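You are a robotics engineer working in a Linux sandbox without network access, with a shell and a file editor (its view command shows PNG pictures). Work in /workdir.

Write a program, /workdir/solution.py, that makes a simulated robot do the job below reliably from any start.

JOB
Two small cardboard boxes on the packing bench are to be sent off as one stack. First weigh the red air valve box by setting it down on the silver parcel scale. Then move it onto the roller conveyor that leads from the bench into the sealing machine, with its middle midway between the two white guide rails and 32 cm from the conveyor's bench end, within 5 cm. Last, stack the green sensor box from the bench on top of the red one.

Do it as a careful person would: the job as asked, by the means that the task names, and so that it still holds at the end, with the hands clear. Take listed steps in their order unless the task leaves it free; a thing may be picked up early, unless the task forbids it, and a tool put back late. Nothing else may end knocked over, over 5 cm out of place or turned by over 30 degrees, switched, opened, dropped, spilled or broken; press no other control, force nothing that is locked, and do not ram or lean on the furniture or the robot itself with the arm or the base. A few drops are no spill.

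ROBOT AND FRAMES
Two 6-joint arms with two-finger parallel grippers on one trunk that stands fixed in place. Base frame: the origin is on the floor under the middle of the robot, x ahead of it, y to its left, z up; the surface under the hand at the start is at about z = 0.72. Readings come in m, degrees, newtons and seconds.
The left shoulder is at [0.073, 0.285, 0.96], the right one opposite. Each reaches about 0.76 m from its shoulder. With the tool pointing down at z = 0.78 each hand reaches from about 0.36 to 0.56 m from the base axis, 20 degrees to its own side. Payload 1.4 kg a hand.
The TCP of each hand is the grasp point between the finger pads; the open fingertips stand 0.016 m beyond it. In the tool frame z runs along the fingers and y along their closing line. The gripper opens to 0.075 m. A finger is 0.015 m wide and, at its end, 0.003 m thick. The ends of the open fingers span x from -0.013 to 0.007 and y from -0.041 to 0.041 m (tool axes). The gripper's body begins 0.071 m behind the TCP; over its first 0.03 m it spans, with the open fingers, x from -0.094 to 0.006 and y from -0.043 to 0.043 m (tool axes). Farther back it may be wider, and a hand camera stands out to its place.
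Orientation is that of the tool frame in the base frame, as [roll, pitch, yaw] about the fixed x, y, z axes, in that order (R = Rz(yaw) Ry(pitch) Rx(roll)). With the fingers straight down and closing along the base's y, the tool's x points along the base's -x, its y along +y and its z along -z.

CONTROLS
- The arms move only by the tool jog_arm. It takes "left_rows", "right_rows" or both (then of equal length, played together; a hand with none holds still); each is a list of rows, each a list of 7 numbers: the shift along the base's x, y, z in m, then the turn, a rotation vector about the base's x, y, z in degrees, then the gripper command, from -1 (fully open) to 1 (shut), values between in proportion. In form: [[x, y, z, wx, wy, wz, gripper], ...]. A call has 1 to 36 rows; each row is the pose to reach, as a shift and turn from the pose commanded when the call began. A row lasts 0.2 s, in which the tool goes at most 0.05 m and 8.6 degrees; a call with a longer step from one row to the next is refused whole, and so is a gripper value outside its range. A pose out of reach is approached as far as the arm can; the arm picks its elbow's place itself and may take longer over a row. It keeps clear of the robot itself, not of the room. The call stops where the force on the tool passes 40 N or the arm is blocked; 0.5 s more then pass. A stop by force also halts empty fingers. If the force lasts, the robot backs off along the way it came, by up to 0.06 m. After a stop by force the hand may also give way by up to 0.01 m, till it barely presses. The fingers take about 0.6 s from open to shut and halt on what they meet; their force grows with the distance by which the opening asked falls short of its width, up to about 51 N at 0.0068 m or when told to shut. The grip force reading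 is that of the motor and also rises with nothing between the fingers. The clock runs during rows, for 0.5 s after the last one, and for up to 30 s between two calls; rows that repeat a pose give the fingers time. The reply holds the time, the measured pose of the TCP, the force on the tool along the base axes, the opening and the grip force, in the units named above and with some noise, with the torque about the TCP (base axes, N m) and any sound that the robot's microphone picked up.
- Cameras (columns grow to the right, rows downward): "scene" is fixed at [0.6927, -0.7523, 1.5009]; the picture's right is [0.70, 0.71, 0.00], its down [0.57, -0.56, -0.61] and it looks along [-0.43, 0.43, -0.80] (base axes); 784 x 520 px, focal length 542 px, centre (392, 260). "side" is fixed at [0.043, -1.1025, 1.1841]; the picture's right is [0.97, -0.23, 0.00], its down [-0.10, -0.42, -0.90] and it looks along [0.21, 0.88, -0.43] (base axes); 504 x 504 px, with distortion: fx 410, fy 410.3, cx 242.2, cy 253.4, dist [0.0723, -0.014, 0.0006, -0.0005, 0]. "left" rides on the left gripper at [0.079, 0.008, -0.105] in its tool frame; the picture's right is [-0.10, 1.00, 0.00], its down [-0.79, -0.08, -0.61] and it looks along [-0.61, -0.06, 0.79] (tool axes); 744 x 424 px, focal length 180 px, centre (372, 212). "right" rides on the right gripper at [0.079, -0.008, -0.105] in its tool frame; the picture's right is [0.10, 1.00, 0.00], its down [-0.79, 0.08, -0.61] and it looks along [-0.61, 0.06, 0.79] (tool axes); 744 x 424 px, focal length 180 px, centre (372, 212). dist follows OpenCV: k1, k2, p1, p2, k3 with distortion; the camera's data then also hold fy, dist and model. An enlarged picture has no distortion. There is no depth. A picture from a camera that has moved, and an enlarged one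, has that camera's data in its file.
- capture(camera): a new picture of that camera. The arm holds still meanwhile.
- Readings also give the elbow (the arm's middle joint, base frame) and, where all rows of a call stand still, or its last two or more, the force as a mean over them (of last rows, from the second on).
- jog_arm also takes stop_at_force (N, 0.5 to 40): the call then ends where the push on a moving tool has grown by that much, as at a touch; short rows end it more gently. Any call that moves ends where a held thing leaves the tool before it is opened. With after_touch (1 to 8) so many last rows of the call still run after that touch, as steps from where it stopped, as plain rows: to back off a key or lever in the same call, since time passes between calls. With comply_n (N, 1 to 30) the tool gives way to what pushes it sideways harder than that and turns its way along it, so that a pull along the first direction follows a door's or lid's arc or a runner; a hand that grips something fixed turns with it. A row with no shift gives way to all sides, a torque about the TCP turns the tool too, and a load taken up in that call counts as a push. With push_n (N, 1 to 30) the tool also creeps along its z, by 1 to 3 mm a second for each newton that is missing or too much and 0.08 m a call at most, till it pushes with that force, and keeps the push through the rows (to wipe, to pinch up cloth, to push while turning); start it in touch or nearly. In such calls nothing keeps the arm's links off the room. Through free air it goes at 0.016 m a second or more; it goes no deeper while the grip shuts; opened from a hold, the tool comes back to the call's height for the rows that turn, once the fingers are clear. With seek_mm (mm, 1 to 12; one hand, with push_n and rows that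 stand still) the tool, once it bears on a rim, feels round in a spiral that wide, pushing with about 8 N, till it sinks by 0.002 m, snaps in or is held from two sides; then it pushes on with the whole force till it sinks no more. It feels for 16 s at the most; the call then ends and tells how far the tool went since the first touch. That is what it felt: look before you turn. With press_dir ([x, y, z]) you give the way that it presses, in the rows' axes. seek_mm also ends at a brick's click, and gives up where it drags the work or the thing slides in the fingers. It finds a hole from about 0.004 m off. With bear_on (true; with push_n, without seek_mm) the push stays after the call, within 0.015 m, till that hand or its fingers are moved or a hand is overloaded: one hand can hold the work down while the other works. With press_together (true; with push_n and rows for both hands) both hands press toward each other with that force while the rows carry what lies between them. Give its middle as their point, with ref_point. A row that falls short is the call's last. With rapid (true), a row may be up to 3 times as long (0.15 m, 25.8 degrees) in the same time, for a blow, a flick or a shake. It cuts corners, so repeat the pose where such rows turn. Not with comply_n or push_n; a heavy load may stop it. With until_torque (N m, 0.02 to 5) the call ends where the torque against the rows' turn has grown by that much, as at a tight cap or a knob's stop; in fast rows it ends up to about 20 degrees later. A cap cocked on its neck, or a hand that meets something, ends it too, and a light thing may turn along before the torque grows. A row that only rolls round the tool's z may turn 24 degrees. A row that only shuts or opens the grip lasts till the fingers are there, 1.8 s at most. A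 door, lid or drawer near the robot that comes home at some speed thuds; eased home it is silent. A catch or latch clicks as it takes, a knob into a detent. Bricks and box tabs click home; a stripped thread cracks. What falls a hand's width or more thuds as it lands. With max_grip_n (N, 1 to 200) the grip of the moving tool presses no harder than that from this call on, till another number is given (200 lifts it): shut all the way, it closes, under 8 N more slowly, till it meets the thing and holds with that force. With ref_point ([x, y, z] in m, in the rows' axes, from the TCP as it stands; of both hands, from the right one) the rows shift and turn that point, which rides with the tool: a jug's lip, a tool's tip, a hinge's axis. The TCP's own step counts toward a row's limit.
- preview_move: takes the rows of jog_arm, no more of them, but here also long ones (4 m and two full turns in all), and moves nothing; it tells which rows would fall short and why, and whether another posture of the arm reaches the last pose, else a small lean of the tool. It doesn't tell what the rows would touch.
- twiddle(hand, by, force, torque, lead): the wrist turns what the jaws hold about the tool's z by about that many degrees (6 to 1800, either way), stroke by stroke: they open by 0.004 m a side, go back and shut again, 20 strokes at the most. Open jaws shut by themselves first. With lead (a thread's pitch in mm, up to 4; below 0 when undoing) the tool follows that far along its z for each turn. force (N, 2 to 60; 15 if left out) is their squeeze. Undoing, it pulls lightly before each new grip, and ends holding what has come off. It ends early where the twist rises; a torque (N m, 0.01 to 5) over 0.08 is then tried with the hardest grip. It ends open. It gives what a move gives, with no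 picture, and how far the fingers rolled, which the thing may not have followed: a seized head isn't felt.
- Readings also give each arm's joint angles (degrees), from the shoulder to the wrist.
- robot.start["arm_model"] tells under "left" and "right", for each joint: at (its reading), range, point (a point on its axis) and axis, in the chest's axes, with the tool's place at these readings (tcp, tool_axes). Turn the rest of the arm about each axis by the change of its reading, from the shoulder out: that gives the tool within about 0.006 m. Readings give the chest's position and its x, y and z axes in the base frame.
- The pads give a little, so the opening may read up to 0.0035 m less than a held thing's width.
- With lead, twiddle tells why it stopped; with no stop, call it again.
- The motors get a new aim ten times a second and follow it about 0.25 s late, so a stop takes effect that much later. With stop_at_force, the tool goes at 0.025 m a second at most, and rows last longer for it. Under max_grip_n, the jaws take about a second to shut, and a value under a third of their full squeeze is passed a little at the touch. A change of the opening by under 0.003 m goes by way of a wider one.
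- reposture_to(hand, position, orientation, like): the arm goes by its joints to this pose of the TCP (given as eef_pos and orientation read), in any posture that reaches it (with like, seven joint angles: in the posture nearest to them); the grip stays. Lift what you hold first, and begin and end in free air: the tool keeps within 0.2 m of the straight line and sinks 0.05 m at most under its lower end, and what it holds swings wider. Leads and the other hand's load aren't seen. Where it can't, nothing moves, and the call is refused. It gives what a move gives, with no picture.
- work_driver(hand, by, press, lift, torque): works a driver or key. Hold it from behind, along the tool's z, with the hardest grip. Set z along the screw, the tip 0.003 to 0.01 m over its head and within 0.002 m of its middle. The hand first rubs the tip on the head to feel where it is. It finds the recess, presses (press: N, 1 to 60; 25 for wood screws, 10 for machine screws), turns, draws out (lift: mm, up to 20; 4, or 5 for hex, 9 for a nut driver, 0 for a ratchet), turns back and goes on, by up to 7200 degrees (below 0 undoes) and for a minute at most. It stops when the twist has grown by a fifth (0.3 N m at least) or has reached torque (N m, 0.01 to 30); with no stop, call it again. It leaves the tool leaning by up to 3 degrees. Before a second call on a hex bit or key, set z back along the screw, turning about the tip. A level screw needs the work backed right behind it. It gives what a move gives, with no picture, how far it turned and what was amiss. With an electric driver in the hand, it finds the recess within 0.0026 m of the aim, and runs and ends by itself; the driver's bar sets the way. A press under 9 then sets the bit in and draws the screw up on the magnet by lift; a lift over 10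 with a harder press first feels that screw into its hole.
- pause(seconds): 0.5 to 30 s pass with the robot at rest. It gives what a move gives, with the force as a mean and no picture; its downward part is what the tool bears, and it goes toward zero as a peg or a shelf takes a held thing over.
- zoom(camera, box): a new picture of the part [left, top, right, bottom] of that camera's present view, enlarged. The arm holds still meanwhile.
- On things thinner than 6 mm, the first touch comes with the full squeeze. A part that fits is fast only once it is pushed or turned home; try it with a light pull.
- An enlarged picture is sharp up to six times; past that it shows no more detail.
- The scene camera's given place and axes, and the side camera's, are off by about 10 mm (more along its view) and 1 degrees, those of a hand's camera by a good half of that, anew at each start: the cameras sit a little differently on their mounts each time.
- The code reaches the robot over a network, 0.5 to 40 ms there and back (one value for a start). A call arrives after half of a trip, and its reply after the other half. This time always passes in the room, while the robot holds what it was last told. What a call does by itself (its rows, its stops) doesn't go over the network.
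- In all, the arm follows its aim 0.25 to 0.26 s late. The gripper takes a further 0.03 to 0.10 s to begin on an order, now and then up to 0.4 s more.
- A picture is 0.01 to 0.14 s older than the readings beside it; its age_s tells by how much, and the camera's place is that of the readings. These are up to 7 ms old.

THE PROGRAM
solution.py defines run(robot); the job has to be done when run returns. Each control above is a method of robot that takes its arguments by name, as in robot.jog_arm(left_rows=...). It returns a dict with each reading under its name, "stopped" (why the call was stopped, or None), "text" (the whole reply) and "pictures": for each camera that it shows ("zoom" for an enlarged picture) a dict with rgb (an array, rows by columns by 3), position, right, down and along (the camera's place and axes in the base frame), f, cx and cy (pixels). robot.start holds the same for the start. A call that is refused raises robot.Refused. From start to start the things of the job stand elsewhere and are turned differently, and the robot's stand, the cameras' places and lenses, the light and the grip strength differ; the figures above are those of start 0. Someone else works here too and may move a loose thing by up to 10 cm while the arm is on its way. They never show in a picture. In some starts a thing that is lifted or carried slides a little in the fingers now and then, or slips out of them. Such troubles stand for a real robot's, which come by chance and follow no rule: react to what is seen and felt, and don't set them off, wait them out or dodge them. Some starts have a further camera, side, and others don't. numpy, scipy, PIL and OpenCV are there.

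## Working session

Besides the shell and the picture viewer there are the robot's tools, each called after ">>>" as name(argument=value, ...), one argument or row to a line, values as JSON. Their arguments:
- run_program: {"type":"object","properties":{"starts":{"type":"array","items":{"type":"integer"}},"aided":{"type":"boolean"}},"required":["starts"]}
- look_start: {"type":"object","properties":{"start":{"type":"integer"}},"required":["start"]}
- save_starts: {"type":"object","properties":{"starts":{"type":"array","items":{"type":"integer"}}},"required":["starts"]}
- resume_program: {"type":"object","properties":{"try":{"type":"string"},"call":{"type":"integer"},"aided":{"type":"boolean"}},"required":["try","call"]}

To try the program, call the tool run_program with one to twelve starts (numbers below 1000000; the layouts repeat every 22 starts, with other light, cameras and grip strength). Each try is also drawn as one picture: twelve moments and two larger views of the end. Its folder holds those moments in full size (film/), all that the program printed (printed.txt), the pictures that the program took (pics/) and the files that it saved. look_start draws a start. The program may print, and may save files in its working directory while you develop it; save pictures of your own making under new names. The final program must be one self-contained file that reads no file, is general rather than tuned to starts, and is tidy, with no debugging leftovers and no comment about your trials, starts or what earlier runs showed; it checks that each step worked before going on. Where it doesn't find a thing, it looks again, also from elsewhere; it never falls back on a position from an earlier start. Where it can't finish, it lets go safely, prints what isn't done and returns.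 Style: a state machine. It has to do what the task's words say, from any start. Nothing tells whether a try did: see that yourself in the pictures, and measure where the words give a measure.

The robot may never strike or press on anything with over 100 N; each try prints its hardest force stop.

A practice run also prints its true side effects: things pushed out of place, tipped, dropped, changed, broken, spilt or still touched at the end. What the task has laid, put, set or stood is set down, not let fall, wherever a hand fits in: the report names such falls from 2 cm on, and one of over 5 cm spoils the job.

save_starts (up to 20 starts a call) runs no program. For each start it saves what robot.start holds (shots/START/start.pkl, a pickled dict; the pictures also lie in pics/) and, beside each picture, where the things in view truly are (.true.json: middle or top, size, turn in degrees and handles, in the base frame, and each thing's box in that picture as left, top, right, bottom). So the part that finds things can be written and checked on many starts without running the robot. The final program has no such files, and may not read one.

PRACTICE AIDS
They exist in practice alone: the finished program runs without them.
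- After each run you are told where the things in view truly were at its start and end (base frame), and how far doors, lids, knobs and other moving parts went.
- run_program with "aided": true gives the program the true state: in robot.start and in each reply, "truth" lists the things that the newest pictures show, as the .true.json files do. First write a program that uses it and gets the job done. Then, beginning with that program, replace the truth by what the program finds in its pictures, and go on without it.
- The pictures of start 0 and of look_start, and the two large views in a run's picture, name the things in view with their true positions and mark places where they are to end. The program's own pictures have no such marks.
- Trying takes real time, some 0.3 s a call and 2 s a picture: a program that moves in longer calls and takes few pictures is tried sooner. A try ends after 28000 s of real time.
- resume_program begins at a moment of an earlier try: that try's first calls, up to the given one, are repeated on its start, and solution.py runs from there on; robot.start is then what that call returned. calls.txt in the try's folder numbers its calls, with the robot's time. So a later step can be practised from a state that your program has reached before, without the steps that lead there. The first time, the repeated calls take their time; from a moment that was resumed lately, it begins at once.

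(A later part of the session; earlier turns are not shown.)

>>> run_program(
  starts=[1133,1134,1135,1136,1137,1138,1139,1140,1141,1142,1143],
)

```text
start 1133: the program ran to its end; ended at 117 s after 97 calls; force stops 0; side effects: none; picture: runs/048_start1133/film.png
truly, at the start (base frame, m): parts pack middle [0.381, -0.22, 0.747], turned 98.0 degrees; parcel scale pan top [0.426, -0.5, 0.74], turned 90.0 degrees; infeed conveyor top [0.025, -0.536, 0.72], turned 90.0 degrees; parts pack middle [0.542, -0.262, 0.742], turned 35.0 degrees; measuring jug middle [0.45, 0.18, 0.794], turned 70.0 degrees; parcel scale middle [0.444, -0.5, 0.731], turned 90.0 degrees; first infeed roller middle [0.308, -0.568, 0.698], turned to 0.0 degrees (shut 0.0, open 360.0); second infeed roller middle [0.247, -0.568, 0.698], turned to 0.0 degrees (shut 0.0, open 360.0); third infeed roller middle [0.185, -0.568, 0.698], turned to 0.0 degrees (shut 0.0, open 360.0); parcel scale tare button middle [0.53, -0.445, 0.741], slid to -0.0 (shut 0.0, open 0.002); fourth infeed roller middle [0.124, -0.568, 0.698], turned to 0.0 degrees (shut 0.0, open 360.0); fifth infeed roller middle [0.062, -0.568, 0.698], turned to 0.0 degrees (shut 0.0, open 360.0); sixth infeed roller middle [0.001, -0.568, 0.698], turned to 0.0 degrees (shut 0.0, open 360.0)
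truly, at the end (base frame, m): parts pack middle [0.032, -0.54, 0.745], turned -2.0 degrees; parcel scale pan top [0.426, -0.5, 0.74], turned 90.0 degrees; infeed conveyor top [0.025, -0.536, 0.72], turned 90.0 degrees; parts pack middle [0.03, -0.544, 0.79], turned -1.0 degrees; pen pot middle [0.43, 0.59, 0.771], turned 90.0 degrees; measuring jug middle [0.45, 0.18, 0.794], turned 70.0 degrees; parcel scale middle [0.444, -0.5, 0.731], turned 90.0 degrees; spray bottle trigger middle [0.595, 0.558, 0.947], turned to -0.0 degrees (shut 0.0, open 20.0); parcel scale tare button middle [0.53, -0.445, 0.741], slid to -0.0 (shut 0.0, open 0.002); second infeed roller middle [0.247, -0.568, 0.698], turned to 0.0 degrees (shut 0.0, open 360.0); first infeed roller middle [0.308, -0.568, 0.698], turned to 0.0 degrees (shut 0.0, open 360.0); third infeed roller middle [0.185, -0.568, 0.698], turned to 0.0 degrees (shut 0.0, open 360.0); fourth infeed roller middle [0.124, -0.568, 0.698], turned to 0.0 degrees (shut 0.0, open 360.0)
truly, parts that move: first infeed roller turns from 0 (shut) to 360 (open) degrees: 0 at the start, 0 to 0 on the way, 0 at the end; second infeed roller turns from 0 (shut) to 360 (open) degrees: 0 at the start, 0 to 0 on the way, 0 at the end; third infeed roller turns from 0 (shut) to 360 (open) degrees: 0 at the start, 0 to 0 on the way, 0 at the end; parcel scale tare button slides from 0 (shut) to 2 (open) mm: -0 at the start, -0 to -0 on the way, -0 at the end; fourth infeed roller turns from 0 (shut) to 360 (open) degrees: 0 at the start, 0 to 0 on the way, 0 at the end; fifth infeed roller turns from 0 (shut) to 360 (open) degrees: 0 at the start, 0 to 0 on the way, -0 at the end; sixth infeed roller turns from 0 (shut) to 360 (open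) degrees: 0 at the start, 0 to 0 on the way, 0 at the end; spray bottle trigger turns from 0 (shut) to 20 (open) degrees: -0 at the start, -0 to -0 on the way, -0 at the end
The red box is weighed.
Done: the red box is weighed and lies on the conveyor, with the green box on top.

start 1134: the program ran to its end; ended at 170 s after 134 calls; force stops 0; side effects: none; picture: runs/048_start1134/film.png
truly, at the start (base frame, m): parts pack middle [0.485, -0.245, 0.747], turned 114.0 degrees; parcel scale pan top [0.562, -0.482, 0.74], turned 90.0 degrees; infeed conveyor top [0.125, -0.586, 0.72], turned 90.0 degrees; parts pack middle [0.683, -0.16, 0.742], turned -72.0 degrees; third infeed roller middle [0.285, -0.618, 0.698], turned to 0.0 degrees (shut 0.0, open 360.0); second infeed roller middle [0.347, -0.618, 0.698], turned to 0.0 degrees (shut 0.0, open 360.0); fourth infeed roller middle [0.224, -0.618, 0.698], turned to 0.0 degrees (shut 0.0, open 360.0); first infeed roller middle [0.408, -0.618, 0.698], turned to 0.0 degrees (shut 0.0, open 360.0); fifth infeed roller middle [0.162, -0.618, 0.698], turned to 0.0 degrees (shut 0.0, open 360.0); measuring jug middle [0.55, 0.13, 0.794], turned 70.0 degrees; parcel scale middle [0.58, -0.482, 0.731], turned 90.0 degrees; sixth infeed roller middle [0.101, -0.618, 0.698], turned to 0.0 degrees (shut 0.0, open 360.0); seventh infeed roller middle [0.04, -0.618, 0.698], turned to 0.0 degrees (shut 0.0, open 360.0); parcel scale tare button middle [0.666, -0.427, 0.741], slid to -0.0 (shut 0.0, open 0.002); eighth infeed roller middle [-0.022, -0.618, 0.698], turned to 0.0 degrees (shut 0.0, open 360.0)
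truly, at the end (base frame, m): parts pack middle [0.13, -0.586, 0.745], turned 2.0 degrees; parcel scale pan top [0.562, -0.482, 0.74], turned 90.0 degrees; infeed conveyor top [0.125, -0.586, 0.72], turned 90.0 degrees; parts pack middle [0.13, -0.591, 0.79], turned -179.0 degrees; pen pot middle [0.53, 0.54, 0.771], turned 90.0 degrees; third infeed roller middle [0.285, -0.618, 0.698], turned to 0.0 degrees (shut 0.0, open 360.0); parcel scale middle [0.58, -0.482, 0.731], turned 90.0 degrees; fourth infeed roller middle [0.224, -0.618, 0.698], turned to 0.0 degrees (shut 0.0, open 360.0); second infeed roller middle [0.347, -0.618, 0.698], turned to 0.0 degrees (shut 0.0, open 360.0)
truly, parts that move: third infeed roller turns from 0 (shut) to 360 (open) degrees: 0 at the start, 0 to 0 on the way, 0 at the end; second infeed roller turns from 0 (shut) to 360 (open) degrees: 0 at the start, 0 to 0 on the way, 0 at the end; fourth infeed roller turns from 0 (shut) to 360 (open) degrees: 0 at the start, 0 to 0 on the way, 0 at the end; first infeed roller turns from 0 (shut) to 360 (open) degrees: 0 at the start, 0 to 0 on the way, 0 at the end; fifth infeed roller turns from 0 (shut) to 360 (open) degrees: 0 at the start, 0 to 0 on the way, -0 at the end; sixth infeed roller turns from 0 (shut) to 360 (open) degrees: 0 at the start, 0 to 0 on the way, 0 at the end; seventh infeed roller turns from 0 (shut) to 360 (open) degrees: 0 at the start, 0 to 0 on the way, 0 at the end; parcel scale tare button slides from 0 (shut) to 2 (open) mm: -0 at the start, -0 to -0 on the way, -0 at the end
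The red box is weighed.
Done: the red box is weighed and lies on the conveyor, with the green box on top.

start 1135: the program ran to its end; ended at 181 s after 150 calls; force stops 0; side effects: none; picture: runs/048_start1135/film.png
truly, at the start (base frame, m): parts pack middle [0.448, 0.175, 0.747], turned -29.0 degrees; parcel scale pan top [0.684, 0.048, 0.74], turned 135.0 degrees; infeed conveyor top [0.362, -0.326, 0.72], turned 135.0 degrees; parts pack middle [0.564, 0.247, 0.742], turned -133.0 degrees; measuring jug middle [0.192, 0.521, 0.794], turned 148.0 degrees; third infeed roller middle [0.497, -0.235, 0.698], turned to 0.0 degrees (shut 0.0, open 360.0); fourth infeed roller middle [0.454, -0.279, 0.698], turned to 0.0 degrees (shut 0.0, open 360.0); second infeed roller middle [0.541, -0.192, 0.698], turned to 0.0 degrees (shut 0.0, open 360.0); fifth infeed roller middle [0.41, -0.322, 0.698], turned to 0.0 degrees (shut 0.0, open 360.0); first infeed roller middle [0.584, -0.148, 0.698], turned to 0.0 degrees (shut 0.0, open 360.0); sixth infeed roller middle [0.367, -0.366, 0.698], turned to 0.0 degrees (shut 0.0, open 360.0); dispatch card middle [0.166, 0.732, 0.723], turned 131.0 degrees; plain side flap of box a-twelve middle [0.626, 0.52, 1.025], turned to -5.0 degrees (shut 90.0, open -10.0); seventh infeed roller middle [0.323, -0.409, 0.698], turned to 0.0 degrees (shut 0.0, open 360.0); rubber stamp middle [0.304, 0.799, 0.761], turned 135.0 degrees; eighth infeed roller middle [0.28, -0.453, 0.698], turned to 0.0 degrees (shut 0.0, open 360.0)
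truly, at the end (base frame, m): parts pack middle [0.372, -0.32, 0.745], turned 45.0 degrees; parcel scale pan top [0.684, 0.048, 0.74], turned 135.0 degrees; infeed conveyor top [0.362, -0.326, 0.72], turned 135.0 degrees; parts pack middle [0.368, -0.32, 0.79], turned -132.0 degrees; measuring jug middle [0.192, 0.521, 0.794], turned 148.0 degrees; sixth infeed roller middle [0.367, -0.366, 0.698], turned to -0.0 degrees (shut 0.0, open 360.0); seventh infeed roller middle [0.323, -0.409, 0.698], turned to 0.0 degrees (shut 0.0, open 360.0); fifth infeed roller middle [0.41, -0.322, 0.698], turned to -0.1 degrees (shut 0.0, open 360.0); eighth infeed roller middle [0.28, -0.453, 0.698], turned to 0.0 degrees (shut 0.0, open 360.0); fourth infeed roller middle [0.454, -0.279, 0.698], turned to 0.0 degrees (shut 0.0, open 360.0); ninth infeed roller middle [0.236, -0.496, 0.698], turned to 0.0 degrees (shut 0.0, open 360.0); third infeed roller middle [0.497, -0.235, 0.698], turned to 0.0 degrees (shut 0.0, open 360.0); flap kicker middle [0.082, -0.593, 1.141], turned to -0.0 degrees (shut 0.0, open 92.0); tenth infeed roller middle [0.193, -0.54, 0.698], turned to 0.0 degrees (shut 0.0, open 360.0); plain side flap of box a-twelve middle [0.626, 0.52, 1.025], turned to -5.0 degrees (shut 90.0, open -10.0); second infeed roller middle [0.541, -0.192, 0.698], turned to 0.0 degrees (shut 0.0, open 360.0)
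truly, parts that move: third infeed roller turns from 0 (shut) to 360 (open) degrees: 0 at the start, 0 to 0 on the way, 0 at the end; fourth infeed roller turns from 0 (shut) to 360 (open) degrees: 0 at the start, 0 to 0 on the way, 0 at the end; second infeed roller turns from 0 (shut) to 360 (open) degrees: 0 at the start, 0 to 0 on the way, 0 at the end; fifth infeed roller turns from 0 (shut) to 360 (open) degrees: 0 at the start, -0.1 to 0 on the way, -0.1 at the end; first infeed roller turns from 0 (shut) to 360 (open) degrees: 0 at the start, 0 to 0 on the way, 0 at the end; sixth infeed roller turns from 0 (shut) to 360 (open) degrees: 0 at the start, 0 to 0 on the way, -0 at the end; plain side flap of box a-twelve turns from 90 (shut) to -10 (open) degrees: -5 at the start, -5 to -5 on the way, -5 at the end; seventh infeed roller turns from 0 (shut) to 360 (open) degrees: 0 at the start, 0 to 0 on the way, 0 at the end
The red box is weighed.
set_down: stopped in row 5 (left hand): the held thing left the tool; the commanded pose is now the measured one
The green box has left the hand.
Done: the red box is weighed and lies on the conveyor, with the green box on top.

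start 1136: the program ran to its end; ended at 177 s after 147 calls; force stops 0; side effects: none; picture: runs/048_start1136/film.png
truly, at the start (base frame, m): parts pack middle [0.414, -0.224, 0.747], turned 89.0 degrees; parcel scale pan top [0.512, -0.512, 0.74], turned 90.0 degrees; infeed conveyor top [0.075, -0.586, 0.72], turned 90.0 degrees; parts pack middle [0.638, -0.186, 0.742], turned -86.0 degrees; measuring jug middle [0.5, 0.13, 0.794], turned 70.0 degrees; third infeed roller middle [0.235, -0.618, 0.698], turned to 0.0 degrees (shut 0.0, open 360.0); second infeed roller middle [0.297, -0.618, 0.698], turned to 0.0 degrees (shut 0.0, open 360.0); fourth infeed roller middle [0.174, -0.618, 0.698], turned to 0.0 degrees (shut 0.0, open 360.0); first infeed roller middle [0.358, -0.618, 0.698], turned to 0.0 degrees (shut 0.0, open 360.0); fifth infeed roller middle [0.112, -0.618, 0.698], turned to 0.0 degrees (shut 0.0, open 360.0); parcel scale middle [0.53, -0.512, 0.731], turned 90.0 degrees; sixth infeed roller middle [0.051, -0.618, 0.698], turned to 0.0 degrees (shut 0.0, open 360.0); seventh infeed roller middle [-0.01, -0.618, 0.698], turned to 0.0 degrees (shut 0.0, open 360.0); parcel scale tare button middle [0.616, -0.457, 0.741], slid to -0.0 (shut 0.0, open 0.002)
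truly, at the end (base frame, m): parts pack middle [0.083, -0.59, 0.745], turned 180.0 degrees; parcel scale pan top [0.512, -0.512, 0.74], turned 90.0 degrees; infeed conveyor top [0.075, -0.586, 0.72], turned 90.0 degrees; parts pack middle [0.083, -0.587, 0.79], turned 180.0 degrees; pen pot middle [0.48, 0.54, 0.771], turned 90.0 degrees; spray bottle trigger middle [0.645, 0.508, 0.947], turned to -0.0 degrees (shut 0.0, open 20.0); parcel scale middle [0.53, -0.512, 0.731], turned 90.0 degrees; measuring jug middle [0.5, 0.13, 0.794], turned 70.0 degrees; second infeed roller middle [0.297, -0.618, 0.698], turned to 0.0 degrees (shut 0.0, open 360.0); third infeed roller middle [0.235, -0.618, 0.698], turned to 0.0 degrees (shut 0.0, open 360.0); first infeed roller middle [0.358, -0.618, 0.698], turned to 0.0 degrees (shut 0.0, open 360.0); fourth infeed roller middle [0.174, -0.618, 0.698], turned to 0.0 degrees (shut 0.0, open 360.0)
truly, parts that move: third infeed roller turns from 0 (shut) to 360 (open) degrees: 0 at the start, 0 to 0 on the way, 0 at the end; second infeed roller turns from 0 (shut) to 360 (open) degrees: 0 at the start, 0 to 0 on the way, 0 at the end; fourth infeed roller turns from 0 (shut) to 360 (open) degrees: 0 at the start, 0 to 0 on the way, 0 at the end; first infeed roller turns from 0 (shut) to 360 (open) degrees: 0 at the start, 0 to 0 on the way, 0 at the end; fifth infeed roller turns from 0 (shut) to 360 (open) degrees: 0 at the start, 0 to 0 on the way, -0 at the end; sixth infeed roller turns from 0 (shut) to 360 (open) degrees: 0 at the start, 0 to 0 on the way, -0 at the end; seventh infeed roller turns from 0 (shut) to 360 (open) degrees: 0 at the start, 0 to 0 on the way, 0 at the end; parcel scale tare button slides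 from 0 (shut) to 2 (open) mm: -0 at the start, -0 to -0 on the way, -0 at the end
The red box is weighed.
Done: the red box is weighed and lies on the conveyor, with the green box on top.

start 1137: the program ran to its end; ended at 154 s after 129 calls; force stops 0; side effects: none; picture: runs/048_start1137/film.png
truly, at the start (base frame, m): parts pack middle [0.433, -0.248, 0.747], turned -50.0 degrees; parcel scale pan top [0.512, -0.559, 0.74], turned 90.0 degrees; infeed conveyor top [0.075, -0.536, 0.72], turned 90.0 degrees; parts pack middle [0.655, -0.315, 0.742], turned 79.0 degrees; measuring jug middle [0.5, 0.18, 0.794], turned 70.0 degrees; third infeed roller middle [0.235, -0.568, 0.698], turned to 0.0 degrees (shut 0.0, open 360.0); second infeed roller middle [0.297, -0.568, 0.698], turned to 0.0 degrees (shut 0.0, open 360.0); fourth infeed roller middle [0.174, -0.568, 0.698], turned to 0.0 degrees (shut 0.0, open 360.0); first infeed roller middle [0.358, -0.568, 0.698], turned to 0.0 degrees (shut 0.0, open 360.0); fifth infeed roller middle [0.112, -0.568, 0.698], turned to 0.0 degrees (shut 0.0, open 360.0)
truly, at the end (base frame, m): parts pack middle [0.082, -0.537, 0.745], turned 0.0 degrees; parcel scale pan top [0.512, -0.559, 0.74], turned 90.0 degrees; infeed conveyor top [0.075, -0.536, 0.72], turned 90.0 degrees; parts pack middle [0.082, -0.538, 0.79], turned 1.0 degrees; pen pot middle [0.48, 0.59, 0.771], turned 90.0 degrees; second infeed roller middle [0.297, -0.568, 0.698], turned to 0.0 degrees (shut 0.0, open 360.0); third infeed roller middle [0.235, -0.568, 0.698], turned to 0.0 degrees (shut 0.0, open 360.0); measuring jug middle [0.5, 0.18, 0.794], turned 70.0 degrees; first infeed roller middle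 [0.358, -0.568, 0.698], turned to 0.0 degrees (shut 0.0, open 360.0); fourth infeed roller middle [0.174, -0.568, 0.698], turned to 0.0 degrees (shut 0.0, open 360.0); spray bottle trigger middle [0.645, 0.558, 0.947], turned to -0.0 degrees (shut 0.0, open 20.0); fifth infeed roller middle [0.112, -0.568, 0.698], turned to 0.0 degrees (shut 0.0, open 360.0); parcel scale middle [0.53, -0.559, 0.731], turned 90.0 degrees
truly, parts that move: third infeed roller turns from 0 (shut) to 360 (open) degrees: 0 at the start, 0 to 0 on the way, 0 at the end; second infeed roller turns from 0 (shut) to 360 (open) degrees: 0 at the start, 0 to 0 on the way, 0 at the end; fourth infeed roller turns from 0 (shut) to 360 (open) degrees: 0 at the start, 0 to 0 on the way, 0 at the end; first infeed roller turns from 0 (shut) to 360 (open) degrees: 0 at the start, 0 to 0 on the way, 0 at the end; fifth infeed roller turns from 0 (shut) to 360 (open) degrees: 0 at the start, 0 to 0 on the way, 0 at the end; spray bottle trigger turns from 0 (shut) to 20 (open) degrees: -0 at the start, -0 to -0 on the way, -0 at the end; sixth infeed roller turns from 0 (shut) to 360 (open) degrees: 0 at the start, 0 to 0 on the way, 0 at the end; seventh infeed roller turns from 0 (shut) to 360 (open) degrees: 0 at the start, 0 to 0 on the way, 0 at the end
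The red box is weighed.
Done: the red box is weighed and lies on the conveyor, with the green box on top.

start 1138: the program ran to its end; ended at 127 s after 102 calls; force stops 0; side effects: none; picture: runs/048_start1138/film.png
truly, at the start (base frame, m): parts pack middle [0.433, 0.168, 0.747], turned -45.0 degrees; parcel scale pan top [0.622, -0.014, 0.74], turned 135.0 degrees; infeed conveyor top [0.362, -0.326, 0.72], turned 135.0 degrees; parts pack middle [0.503, 0.233, 0.742], turned 74.0 degrees; fourth infeed roller middle [0.454, -0.279, 0.698], turned to 0.0 degrees (shut 0.0, open 360.0); third infeed roller middle [0.497, -0.235, 0.698], turned to 0.0 degrees (shut 0.0, open 360.0); fifth infeed roller middle [0.41, -0.322, 0.698], turned to 0.0 degrees (shut 0.0, open 360.0); second infeed roller middle [0.541, -0.192, 0.698], turned to 0.0 degrees (shut 0.0, open 360.0); sixth infeed roller middle [0.367, -0.366, 0.698], turned to 0.0 degrees (shut 0.0, open 360.0); first infeed roller middle [0.584, -0.148, 0.698], turned to 0.0 degrees (shut 0.0, open 360.0); measuring jug middle [0.192, 0.521, 0.794], turned 148.0 degrees; seventh infeed roller middle [0.323, -0.409, 0.698], turned to 0.0 degrees (shut 0.0, open 360.0); parcel scale middle [0.635, -0.001, 0.731], turned 135.0 degrees; parcel scale tare button middle [0.657, 0.098, 0.741], slid to -0.0 (shut 0.0, open 0.002); eighth infeed roller middle [0.28, -0.453, 0.698], turned to 0.0 degrees (shut 0.0, open 360.0); plain side flap of box a-twelve middle [0.626, 0.52, 1.025], turned to -5.0 degrees (shut 90.0, open -10.0)
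truly, at the end (base frame, m): parts pack middle [0.364, -0.316, 0.745], turned 46.0 degrees; parcel scale pan top [0.622, -0.014, 0.74], turned 135.0 degrees; infeed conveyor top [0.362, -0.326, 0.72], turned 135.0 degrees; parts pack middle [0.364, -0.318, 0.79], turned 44.0 degrees; measuring jug middle [0.192, 0.521, 0.794], turned 148.0 degrees; sixth infeed roller middle [0.367, -0.366, 0.698], turned to -0.0 degrees (shut 0.0, open 360.0); seventh infeed roller middle [0.323, -0.409, 0.698], turned to 0.0 degrees (shut 0.0, open 360.0); fifth infeed roller middle [0.41, -0.322, 0.698], turned to -0.0 degrees (shut 0.0, open 360.0); eighth infeed roller middle [0.28, -0.453, 0.698], turned to 0.0 degrees (shut 0.0, open 360.0); fourth infeed roller middle [0.454, -0.279, 0.698], turned to 0.0 degrees (shut 0.0, open 360.0); ninth infeed roller middle [0.236, -0.496, 0.698], turned to 0.0 degrees (shut 0.0, open 360.0); third infeed roller middle [0.497, -0.235, 0.698], turned to 0.0 degrees (shut 0.0, open 360.0); flap kicker middle [0.082, -0.593, 1.141], turned to -0.0 degrees (shut 0.0, open 92.0); plain side flap of box a-twelve middle [0.626, 0.52, 1.025], turned to -5.0 degrees (shut 90.0, open -10.0); tenth infeed roller middle [0.193, -0.54, 0.698], turned to 0.0 degrees (shut 0.0, open 360.0); second infeed roller middle [0.541, -0.192, 0.698], turned to 0.0 degrees (shut 0.0, open 360.0)
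truly, parts that move: fourth infeed roller turns from 0 (shut) to 360 (open) degrees: 0 at the start, 0 to 0 on the way, 0 at the end; third infeed roller turns from 0 (shut) to 360 (open) degrees: 0 at the start, 0 to 0 on the way, 0 at the end; fifth infeed roller turns from 0 (shut) to 360 (open) degrees: 0 at the start, 0 to 0 on the way, -0 at the end; second infeed roller turns from 0 (shut) to 360 (open) degrees: 0 at the start, 0 to 0 on the way, 0 at the end; sixth infeed roller turns from 0 (shut) to 360 (open) degrees: 0 at the start, 0 to 0 on the way, -0 at the end; first infeed roller turns from 0 (shut) to 360 (open) degrees: 0 at the start, 0 to 0 on the way, 0 at the end; seventh infeed roller turns from 0 (shut) to 360 (open) degrees: 0 at the start, 0 to 0 on the way, 0 at the end; parcel scale tare button slides from 0 (shut) to 2 (open) mm: -0 at the start, -0 to -0 on the way, -0 at the end
The red box is weighed.
Done: the red box is weighed and lies on the conveyor, with the green box on top.

start 1139: the program ran to its end; ended at 117 s after 99 calls; force stops 0; side effects: none; picture: runs/048_start1139/film.png
truly, at the start (base frame, m): parts pack middle [0.498, -0.182, 0.747], turned -75.0 degrees; parcel scale pan top [0.529, -0.45, 0.74], turned 90.0 degrees; infeed conveyor top [0.125, -0.487, 0.72], turned 90.0 degrees; parts pack middle [0.612, -0.213, 0.742], turned 23.0 degrees; fourth infeed roller middle [0.224, -0.518, 0.698], turned to 0.0 degrees (shut 0.0, open 360.0); third infeed roller middle [0.285, -0.518, 0.698], turned to 0.0 degrees (shut 0.0, open 360.0); fifth infeed roller middle [0.162, -0.518, 0.698], turned to 0.0 degrees (shut 0.0, open 360.0); second infeed roller middle [0.347, -0.518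, 0.698], turned to 0.0 degrees (shut 0.0, open 360.0); sixth infeed roller middle [0.101, -0.518, 0.698], turned to 0.0 degrees (shut 0.0, open 360.0); first infeed roller middle [0.408, -0.518, 0.698], turned to 0.0 degrees (shut 0.0, open 360.0); seventh infeed roller middle [0.039, -0.518, 0.698], turned to 0.0 degrees (shut 0.0, open 360.0); parcel scale middle [0.547, -0.45, 0.731], turned 90.0 degrees; eighth infeed roller middle [-0.022, -0.518, 0.698], turned to 0.0 degrees (shut 0.0, open 360.0); measuring jug middle [0.55, 0.23, 0.794], turned 70.0 degrees; ninth infeed roller middle [-0.084, -0.518, 0.698], turned to 0.0 degrees (shut 0.0, open 360.0); parcel scale tare button middle [0.633, -0.395, 0.741], slid to -0.0 (shut 0.0, open 0.002)
truly, at the end (base frame, m): parts pack middle [0.133, -0.503, 0.745], turned -180.0 degrees; parcel scale pan top [0.529, -0.45, 0.74], turned 90.0 degrees; infeed conveyor top [0.125, -0.487, 0.72], turned 90.0 degrees; parts pack middle [0.131, -0.504, 0.79], turned 0.0 degrees; third infeed roller middle [0.285, -0.518, 0.698], turned to 0.0 degrees (shut 0.0, open 360.0); fourth infeed roller middle [0.224, -0.518, 0.698], turned to 0.0 degrees (shut 0.0, open 360.0); second infeed roller middle [0.347, -0.518, 0.698], turned to 0.0 degrees (shut 0.0, open 360.0); fifth infeed roller middle [0.162, -0.518, 0.698], turned to -0.0 degrees (shut 0.0, open 360.0); first infeed roller middle [0.408, -0.518, 0.698], turned to 0.0 degrees (shut 0.0, open 360.0); measuring jug middle [0.55, 0.23, 0.794], turned 70.0 degrees; parcel scale middle [0.547, -0.45, 0.731], turned 90.0 degrees; sixth infeed roller middle [0.101, -0.518, 0.698], turned to 0.0 degrees (shut 0.0, open 360.0); pen pot middle [0.53, 0.64, 0.771],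 turned 90.0 degrees; seventh infeed roller middle [0.039, -0.518, 0.698], turned to 0.0 degrees (shut 0.0, open 360.0)
truly, parts that move: fourth infeed roller turns from 0 (shut) to 360 (open) degrees: 0 at the start, 0 to 0 on the way, 0 at the end; third infeed roller turns from 0 (shut) to 360 (open) degrees: 0 at the start, 0 to 0 on the way, 0 at the end; fifth infeed roller turns from 0 (shut) to 360 (open) degrees: 0 at the start, 0 to 0 on the way, -0 at the end; second infeed roller turns from 0 (shut) to 360 (open) degrees: 0 at the start, 0 to 0 on the way, 0 at the end; sixth infeed roller turns from 0 (shut) to 360 (open) degrees: 0 at the start, 0 to 0 on the way, 0 at the end; first infeed roller turns from 0 (shut) to 360 (open) degrees: 0 at the start, 0 to 0 on the way, 0 at the end; seventh infeed roller turns from 0 (shut) to 360 (open) degrees: 0 at the start, 0 to 0 on the way, 0 at the end; eighth infeed roller turns from 0 (shut) to 360 (open) degrees: 0 at the start, 0 to 0 on the way, 0 at the end
The red box is weighed.
Done: the red box is weighed and lies on the conveyor, with the green box on top.

start 1140: the program ran to its end; ended at 117 s after 98 calls; force stops 0; side effects: none; picture: runs/048_start1140/film.png
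truly, at the start (base frame, m): parts pack middle [0.466, -0.215, 0.747], turned -12.0 degrees; parcel scale pan top [0.462, -0.431, 0.74], turned 90.0 degrees; infeed conveyor top [0.025, -0.537, 0.72], turned 90.0 degrees; parts pack middle [0.551, -0.085, 0.742], turned -33.0 degrees; measuring jug middle [0.45, 0.18, 0.794], turned 70.0 degrees; parcel scale middle [0.48, -0.431, 0.731], turned 90.0 degrees; first infeed roller middle [0.308, -0.568, 0.698], turned to 0.0 degrees (shut 0.0, open 360.0); second infeed roller middle [0.247, -0.568, 0.698], turned to 0.0 degrees (shut 0.0, open 360.0); third infeed roller middle [0.185, -0.568, 0.698], turned to 0.0 degrees (shut 0.0, open 360.0); parcel scale tare button middle [0.566, -0.376, 0.741], slid to -0.0 (shut 0.0, open 0.002); fourth infeed roller middle [0.124, -0.568, 0.698], turned to 0.0 degrees (shut 0.0, open 360.0); fifth infeed roller middle [0.062, -0.568, 0.698], turned to 0.0 degrees (shut 0.0, open 360.0)
truly, at the end (base frame, m): parts pack middle [0.026, -0.543, 0.745], turned -4.0 degrees; parcel scale pan top [0.462, -0.431, 0.74], turned 90.0 degrees; infeed conveyor top [0.025, -0.537, 0.72], turned 90.0 degrees; parts pack middle [0.022, -0.545, 0.79], turned -4.0 degrees; pen pot middle [0.43, 0.59, 0.771], turned 90.0 degrees; parcel scale middle [0.48, -0.431, 0.731], turned 90.0 degrees; measuring jug middle [0.45, 0.18, 0.794], turned 70.0 degrees; spray bottle trigger middle [0.596, 0.557, 0.947], turned to -0.0 degrees (shut 0.0, open 20.0); parcel scale tare button middle [0.566, -0.376, 0.741], slid to -0.0 (shut 0.0, open 0.002); second infeed roller middle [0.247, -0.568, 0.698], turned to 0.0 degrees (shut 0.0, open 360.0); first infeed roller middle [0.308, -0.568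, 0.698], turned to 0.0 degrees (shut 0.0, open 360.0); third infeed roller middle [0.185, -0.568, 0.698], turned to 0.0 degrees (shut 0.0, open 360.0); fourth infeed roller middle [0.124, -0.568, 0.698], turned to 0.0 degrees (shut 0.0, open 360.0); spray bottle middle [0.63, 0.57, 0.857], turned 20.0 degrees
truly, parts that move: first infeed roller turns from 0 (shut) to 360 (open) degrees: 0 at the start, 0 to 0 on the way, 0 at the end; second infeed roller turns from 0 (shut) to 360 (open) degrees: 0 at the start, 0 to 0 on the way, 0 at the end; third infeed roller turns from 0 (shut) to 360 (open) degrees: 0 at the start, 0 to 0 on the way, 0 at the end; parcel scale tare button slides from 0 (shut) to 2 (open) mm: -0 at the start, -0 to -0 on the way, -0 at the end; fourth infeed roller turns from 0 (shut) to 360 (open) degrees: 0 at the start, 0 to 0 on the way, 0 at the end; fifth infeed roller turns from 0 (shut) to 360 (open) degrees: 0 at the start, 0 to 0 on the way, -0 at the end; spray bottle trigger turns from 0 (shut) to 20 (open) degrees: -0 at the start, -0 to -0 on the way, -0 at the end; sixth infeed roller turns from 0 (shut) to 360 (open) degrees: 0 at the start, 0 to 0 on the way, 0 at the end
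The red box is weighed.
Done: the red box is weighed and lies on the conveyor, with the green box on top.

start 1141: the program ran to its end; ended at 130 s after 109 calls; force stops 0; side effects: none; picture: runs/048_start1141/film.png
truly, at the start (base frame, m): parts pack middle [0.429, -0.418, 0.747], turned 27.0 degrees; parcel scale pan top [0.515, -0.65, 0.74], turned 90.0 degrees; infeed conveyor top [0.025, -0.686, 0.72], turned 90.0 degrees; parts pack middle [0.57, -0.306, 0.742], turned -54.0 degrees; measuring jug middle [0.45, 0.03, 0.794], turned 70.0 degrees; fourth infeed roller middle [0.124, -0.718, 0.698], turned to 0.0 degrees (shut 0.0, open 360.0); third infeed roller middle [0.185, -0.718, 0.698], turned to 0.0 degrees (shut 0.0, open 360.0); fifth infeed roller middle [0.062, -0.718, 0.698], turned to 0.0 degrees (shut 0.0, open 360.0); second infeed roller middle [0.247, -0.718, 0.698], turned to 0.0 degrees (shut 0.0, open 360.0); sixth infeed roller middle [0.001, -0.718, 0.698], turned to 0.0 degrees (shut 0.0, open 360.0); first infeed roller middle [0.308, -0.718, 0.698], turned to 0.0 degrees (shut 0.0, open 360.0); seventh infeed roller middle [-0.06, -0.718, 0.698], turned to 0.0 degrees (shut 0.0, open 360.0)
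truly, at the end (base frame, m): parts pack middle [0.029, -0.682, 0.745], turned 0.0 degrees; parcel scale pan top [0.515, -0.65, 0.74], turned 90.0 degrees; infeed conveyor top [0.025, -0.686, 0.72], turned 90.0 degrees; parts pack middle [0.03, -0.682, 0.79], turned 179.0 degrees; pen pot middle [0.43, 0.44, 0.771], turned 90.0 degrees; spray bottle trigger middle [0.595, 0.408, 0.947], turned to -0.0 degrees (shut 0.0, open 20.0); spray bottle middle [0.63, 0.42, 0.857], turned 20.0 degrees; measuring jug middle [0.45, 0.03, 0.794], turned 70.0 degrees
truly, parts that move: fourth infeed roller turns from 0 (shut) to 360 (open) degrees: 0 at the start, 0 to 0 on the way, 0 at the end; third infeed roller turns from 0 (shut) to 360 (open) degrees: 0 at the start, 0 to 0 on the way, 0 at the end; fifth infeed roller turns from 0 (shut) to 360 (open) degrees: 0 at the start, 0 to 0 on the way, -0 at the end; second infeed roller turns from 0 (shut) to 360 (open) degrees: 0 at the start, 0 to 0 on the way, 0 at the end; sixth infeed roller turns from 0 (shut) to 360 (open) degrees: 0 at the start, 0 to 0 on the way, 0 at the end; first infeed roller turns from 0 (shut) to 360 (open) degrees: 0 at the start, 0 to 0 on the way, 0 at the end; seventh infeed roller turns from 0 (shut) to 360 (open) degrees: 0 at the start, 0 to 0 on the way, 0 at the end; spray bottle trigger turns from 0 (shut) to 20 (open) degrees: -0 at the start, -0 to -0 on the way, -0 at the end
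The red box is weighed.
Done: the red box is weighed and lies on the conveyor, with the green box on top.

start 1142: the program ran to its end; ended at 177 s after 139 calls; force stops 0; side effects: none; picture: runs/048_start1142/film.png
truly, at the start (base frame, m): parts pack middle [0.338, 0.275, 0.747], turned -169.0 degrees; parcel scale pan top [0.568, 0.312, 0.74], turned 180.0 degrees; infeed conveyor top [0.536, -0.125, 0.72], turned 180.0 degrees; parts pack middle [0.299, 0.377, 0.742], turned -1.0 degrees; fourth infeed roller middle [0.568, -0.027, 0.698], turned to 0.0 degrees (shut 0.0, open 360.0); third infeed roller middle [0.568, 0.035, 0.698], turned to 0.0 degrees (shut 0.0, open 360.0); fifth infeed roller middle [0.568, -0.088, 0.698], turned to 0.0 degrees (shut 0.0, open 360.0); second infeed roller middle [0.568, 0.096, 0.698], turned to 0.0 degrees (shut 0.0, open 360.0); parcel scale tare button middle [0.513, 0.416, 0.741], slid to -0.0 (shut 0.0, open 0.002); sixth infeed roller middle [0.568, -0.15, 0.698], turned to 0.0 degrees (shut 0.0, open 360.0); plain side flap of box a-twelve middle [0.125, 0.66, 1.025], turned to -5.0 degrees (shut 90.0, open -10.0); first infeed roller middle [0.568, 0.158, 0.698], turned to 0.0 degrees (shut 0.0, open 360.0); parcel scale middle [0.568, 0.33, 0.731], turned 180.0 degrees; seventh infeed roller middle [0.568, -0.211, 0.698], turned to 0.0 degrees (shut 0.0, open 360.0)
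truly, at the end (base frame, m): parts pack middle [0.542, -0.122, 0.745], turned -69.0 degrees; parcel scale pan top [0.568, 0.312, 0.74], turned 180.0 degrees; infeed conveyor top [0.536, -0.125, 0.72], turned 180.0 degrees; parts pack middle [0.531, -0.109, 0.79], turned -59.0 degrees; plain side flap of box a-twelve middle [0.125, 0.66, 1.025], turned to -5.0 degrees (shut 90.0, open -10.0); flap kicker middle [0.527, -0.512, 1.141], turned to -0.0 degrees (shut 0.0, open 92.0); parcel scale tare button middle [0.513, 0.416, 0.741], slid to -0.0 (shut 0.0, open 0.002); near end flap of the unmarked box middle [0.536, -0.607, 0.949], turned to 86.7 degrees (shut 90.0, open -10.0); sealed parcel middle [0.53, 0.6, 0.772], turned -177.0 degrees; eighth infeed roller middle [0.568, -0.272, 0.698], turned to 0.0 degrees (shut 0.0, open 360.0); ninth infeed roller middle [0.568, -0.334, 0.698], turned to 0.0 degrees (shut 0.0, open 360.0); seventh infeed roller middle [0.568, -0.211, 0.698], turned to 0.0 degrees (shut 0.0, open 360.0); tenth infeed roller middle [0.568, -0.395, 0.698], turned to 0.0 degrees (shut 0.0, open 360.0); parcel scale middle [0.568, 0.33, 0.731], turned 180.0 degrees; sixth infeed roller middle [0.568, -0.15, 0.698], turned to 0.1 degrees (shut 0.0, open 360.0); eleventh infeed roller middle [0.568, -0.457, 0.698], turned to 0.0 degrees (shut 0.0, open 360.0)
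truly, parts that move: fourth infeed roller turns from 0 (shut) to 360 (open) degrees: 0 at the start, 0 to 0 on the way, 0 at the end; third infeed roller turns from 0 (shut) to 360 (open) degrees: 0 at the start, 0 to 0 on the way, 0 at the end; fifth infeed roller turns from 0 (shut) to 360 (open) degrees: 0 at the start, 0 to 0 on the way, 0 at the end; second infeed roller turns from 0 (shut) to 360 (open) degrees: 0 at the start, 0 to 0 on the way, 0 at the end; parcel scale tare button slides from 0 (shut) to 2 (open) mm: -0 at the start, -0 to -0 on the way, -0 at the end; sixth infeed roller turns from 0 (shut) to 360 (open) degrees: 0 at the start, 0 to 0.1 on the way, 0.1 at the end; plain side flap of box a-twelve turns from 90 (shut) to -10 (open) degrees: -5 at the start, -5 to -5 on the way, -5 at the end; first infeed roller turns from 0 (shut) to 360 (open) degrees: 0 at the start, 0 to 0 on the way, 0 at the end
The red box is weighed.
Done: the red box is weighed and lies on the conveyor, with the green box on top.

start 1143: the program ran to its end; ended at 183 s after 149 calls; force stops 0; side effects: none; picture: runs/048_start1143/film.png
truly, at the start (base frame, m): parts pack middle [0.461, -0.155, 0.747], turned 66.0 degrees; parcel scale pan top [0.512, -0.498, 0.74], turned 90.0 degrees; infeed conveyor top [0.075, -0.586, 0.72], turned 90.0 degrees; parts pack middle [0.673, -0.198, 0.742], turned -28.0 degrees; measuring jug middle [0.5, 0.13, 0.794], turned 70.0 degrees; parcel scale middle [0.53, -0.498, 0.731], turned 90.0 degrees; third infeed roller middle [0.235, -0.618, 0.698], turned to 0.0 degrees (shut 0.0, open 360.0); second infeed roller middle [0.297, -0.618, 0.698], turned to 0.0 degrees (shut 0.0, open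 360.0); fourth infeed roller middle [0.174, -0.618, 0.698], turned to 0.0 degrees (shut 0.0, open 360.0); first infeed roller middle [0.358, -0.618, 0.698], turned to 0.0 degrees (shut 0.0, open 360.0); fifth infeed roller middle [0.112, -0.618, 0.698], turned to 0.0 degrees (shut 0.0, open 360.0); parcel scale tare button middle [0.616, -0.443, 0.741], slid to -0.0 (shut 0.0, open 0.002)
truly, at the end (base frame, m): parts pack middle [0.083, -0.581, 0.745], turned -2.0 degrees; parcel scale pan top [0.512, -0.498, 0.74], turned 90.0 degrees; infeed conveyor top [0.075, -0.586, 0.72], turned 90.0 degrees; parts pack middle [0.085, -0.581, 0.79], turned 177.0 degrees; pen pot middle [0.48, 0.54, 0.771], turned 90.0 degrees; spray bottle trigger middle [0.646, 0.507, 0.947], turned to -0.0 degrees (shut 0.0, open 20.0); parcel scale middle [0.53, -0.498, 0.731], turned 90.0 degrees; measuring jug middle [0.5, 0.13, 0.794], turned 70.0 degrees; second infeed roller middle [0.297, -0.618, 0.698], turned to 0.0 degrees (shut 0.0, open 360.0); third infeed roller middle [0.235, -0.618, 0.698], turned to 0.0 degrees (shut 0.0, open 360.0); first infeed roller middle [0.358, -0.618, 0.698], turned to 0.0 degrees (shut 0.0, open 360.0); parcel scale tare button middle [0.616, -0.443, 0.741], slid to -0.0 (shut 0.0, open 0.002); fourth infeed roller middle [0.174, -0.618, 0.698], turned to 0.0 degrees (shut 0.0, open 360.0)
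truly, parts that move: third infeed roller turns from 0 (shut) to 360 (open) degrees: 0 at the start, 0 to 0 on the way, 0 at the end; second infeed roller turns from 0 (shut) to 360 (open) degrees: 0 at the start, 0 to 0 on the way, 0 at the end; fourth infeed roller turns from 0 (shut) to 360 (open) degrees: 0 at the start, 0 to 0 on the way, 0 at the end; first infeed roller turns from 0 (shut) to 360 (open) degrees: 0 at the start, 0 to 0 on the way, 0 at the end; fifth infeed roller turns from 0 (shut) to 360 (open) degrees: 0 at the start, 0 to 0 on the way, 0 at the end; parcel scale tare button slides from 0 (shut) to 2 (open) mm: -0 at the start, -0 to -0 on the way, -0 at the end; spray bottle trigger turns from 0 (shut) to 20 (open) degrees: -0 at the start, -0 to -0 on the way, -0 at the end; sixth infeed roller turns from 0 (shut) to 360 (open) degrees: 0 at the start, 0 to 0 on the way, 0 at the end
The red box is weighed.
Done: the red box is weighed and lies on the conveyor, with the green box on top.
```

View /workdir/runs/048_start1135/film.png

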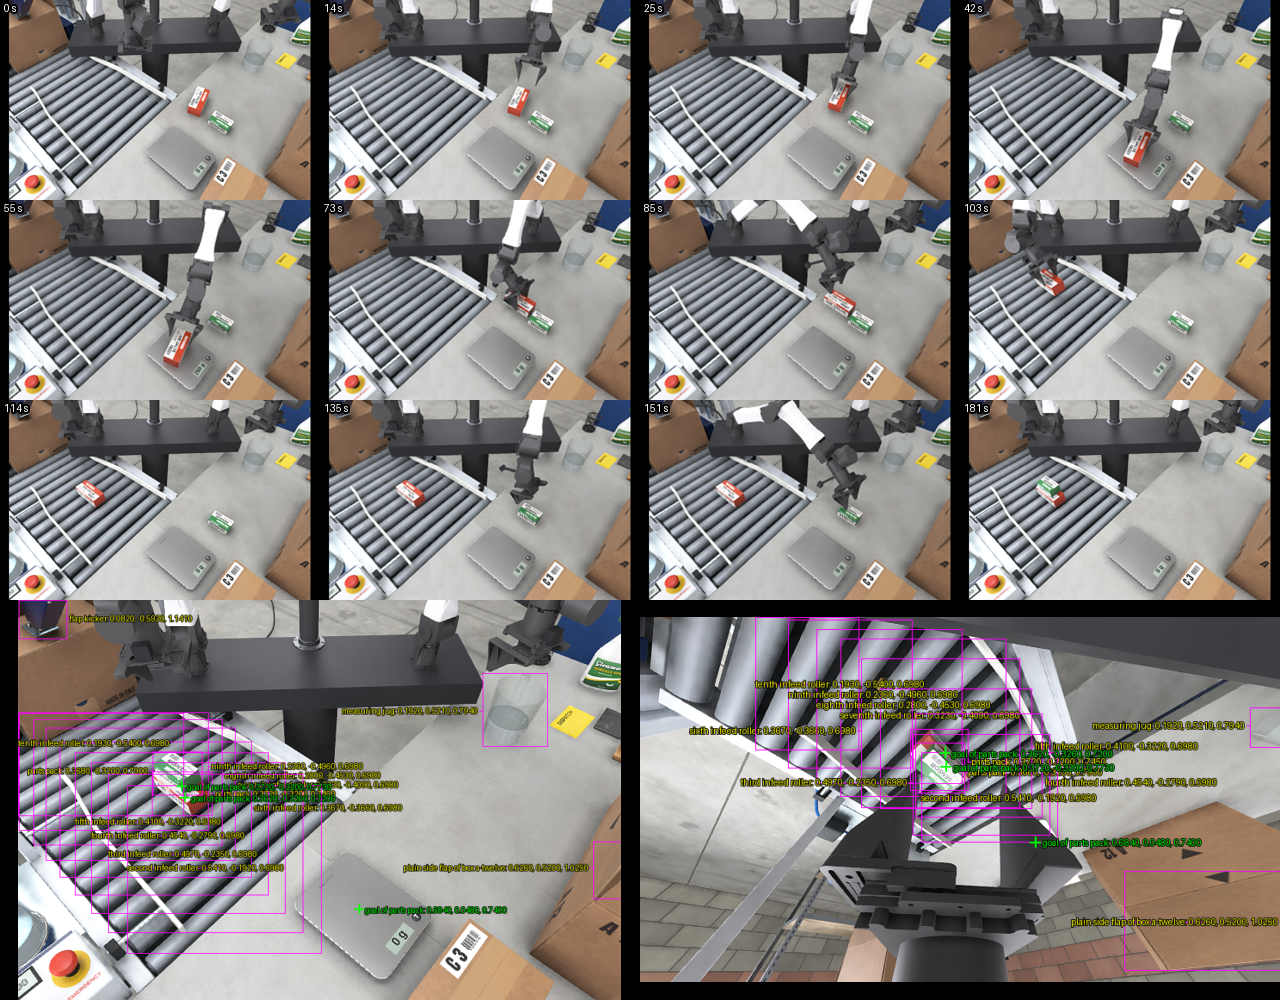

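View /workdir/runs/048_start1142/film.png

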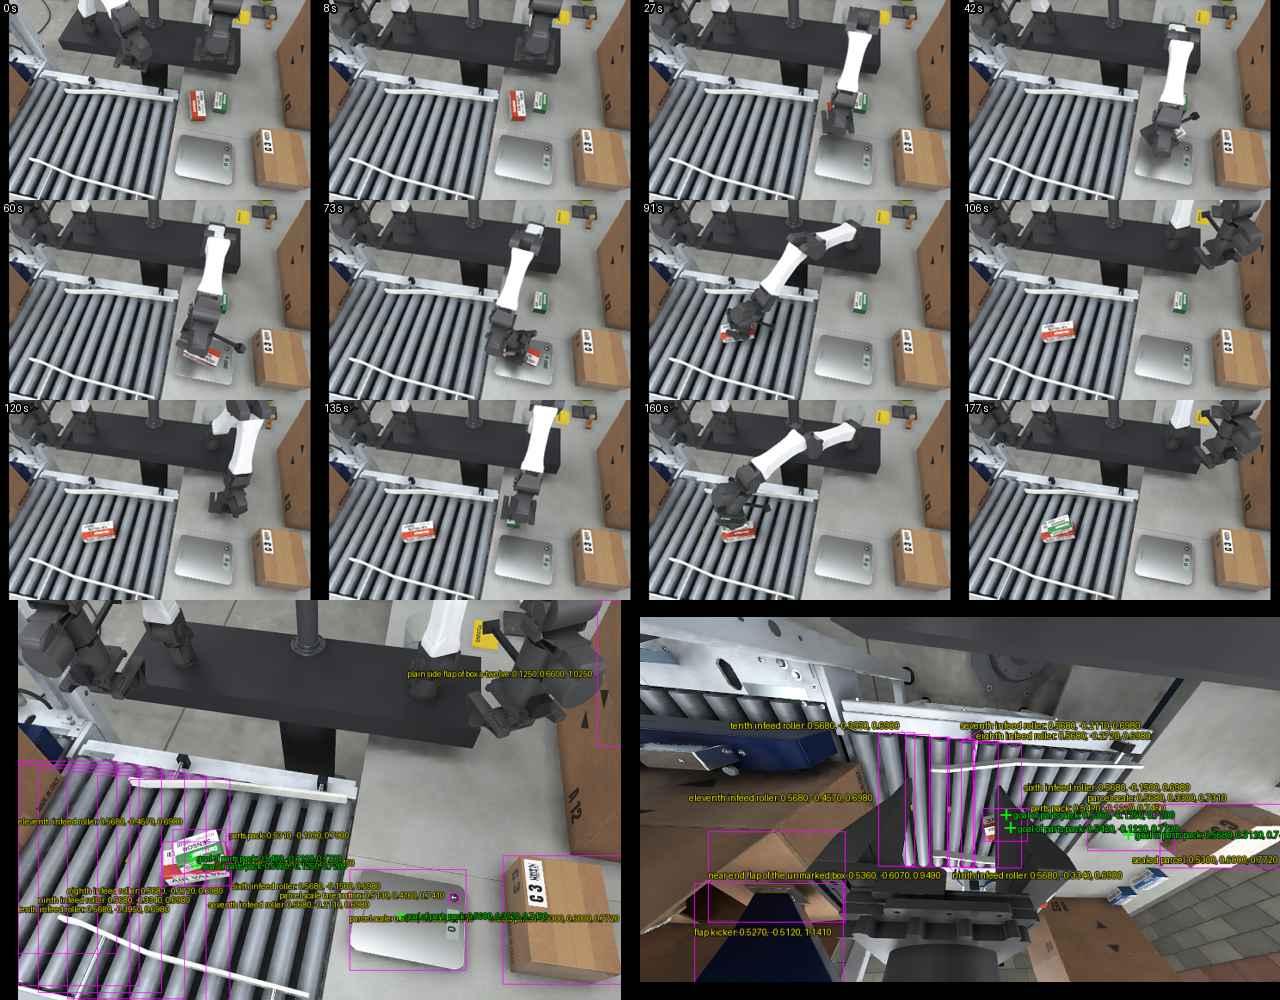

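```bash
cd /workdir && cp solution.py dev/final_048.py && ls runs/048_start1135 && tail -60 runs/048_start1135/calls.txt | cut -c1-220
```

```text
calls.txt
film
film.png
pics
printed.txt
solution.py
91 107.8 s jog_arm
92 109.8 s jog_arm
93 110.8 s pause
94 110.8 s capture
95 113.6 s jog_arm
96 113.6 s capture
97 118.4 s jog_arm
98 118.5 s capture
99 119.6 s jog_arm
100 120.5 s jog_arm
101 121.4 s jog_arm
102 121.5 s capture
103 122.5 s jog_arm
104 122.5 s capture
105 123.3 s jog_arm
106 123.3 s capture
107 125.5 s jog_arm
108 125.5 s capture
109 127.7 s jog_arm
110 128.8 s jog_arm
111 129.6 s jog_arm
112 129.6 s capture
113 132.2 s jog_arm
114 133.7 s pause
115 135.3 s jog_arm
116 138.0 s jog_arm
117 138.0 s capture
118 142.7 s jog_arm
119 147.0 s jog_arm
120 147.0 s capture
121 148.2 s jog_arm
122 149.2 s jog_arm
123 150.1 s jog_arm
124 150.1 s capture
125 151.0 s jog_arm
126 151.0 s capture
127 152.0 s jog_arm
128 152.1 s capture
129 154.4 s jog_arm
130 154.5 s capture
131 156.7 s jog_arm
132 157.8 s jog_arm
133 158.7 s jog_arm
134 158.7 s capture
135 164.7 s jog_arm
136 164.8 s capture
137 166.6 s jog_arm
138 166.6 s capture
139 168.2 s jog_arm
140 168.9 s jog_arm
141 170.5 s jog_arm
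142 171.6 s jog_arm
143 172.7 s jog_arm
144 173.7 s jog_arm
145 175.0 s jog_arm
146 176.9 s jog_arm
147 178.0 s pause
148 178.0 s capture
149 178.1 s capture
150 181.0 s jog_arm
```

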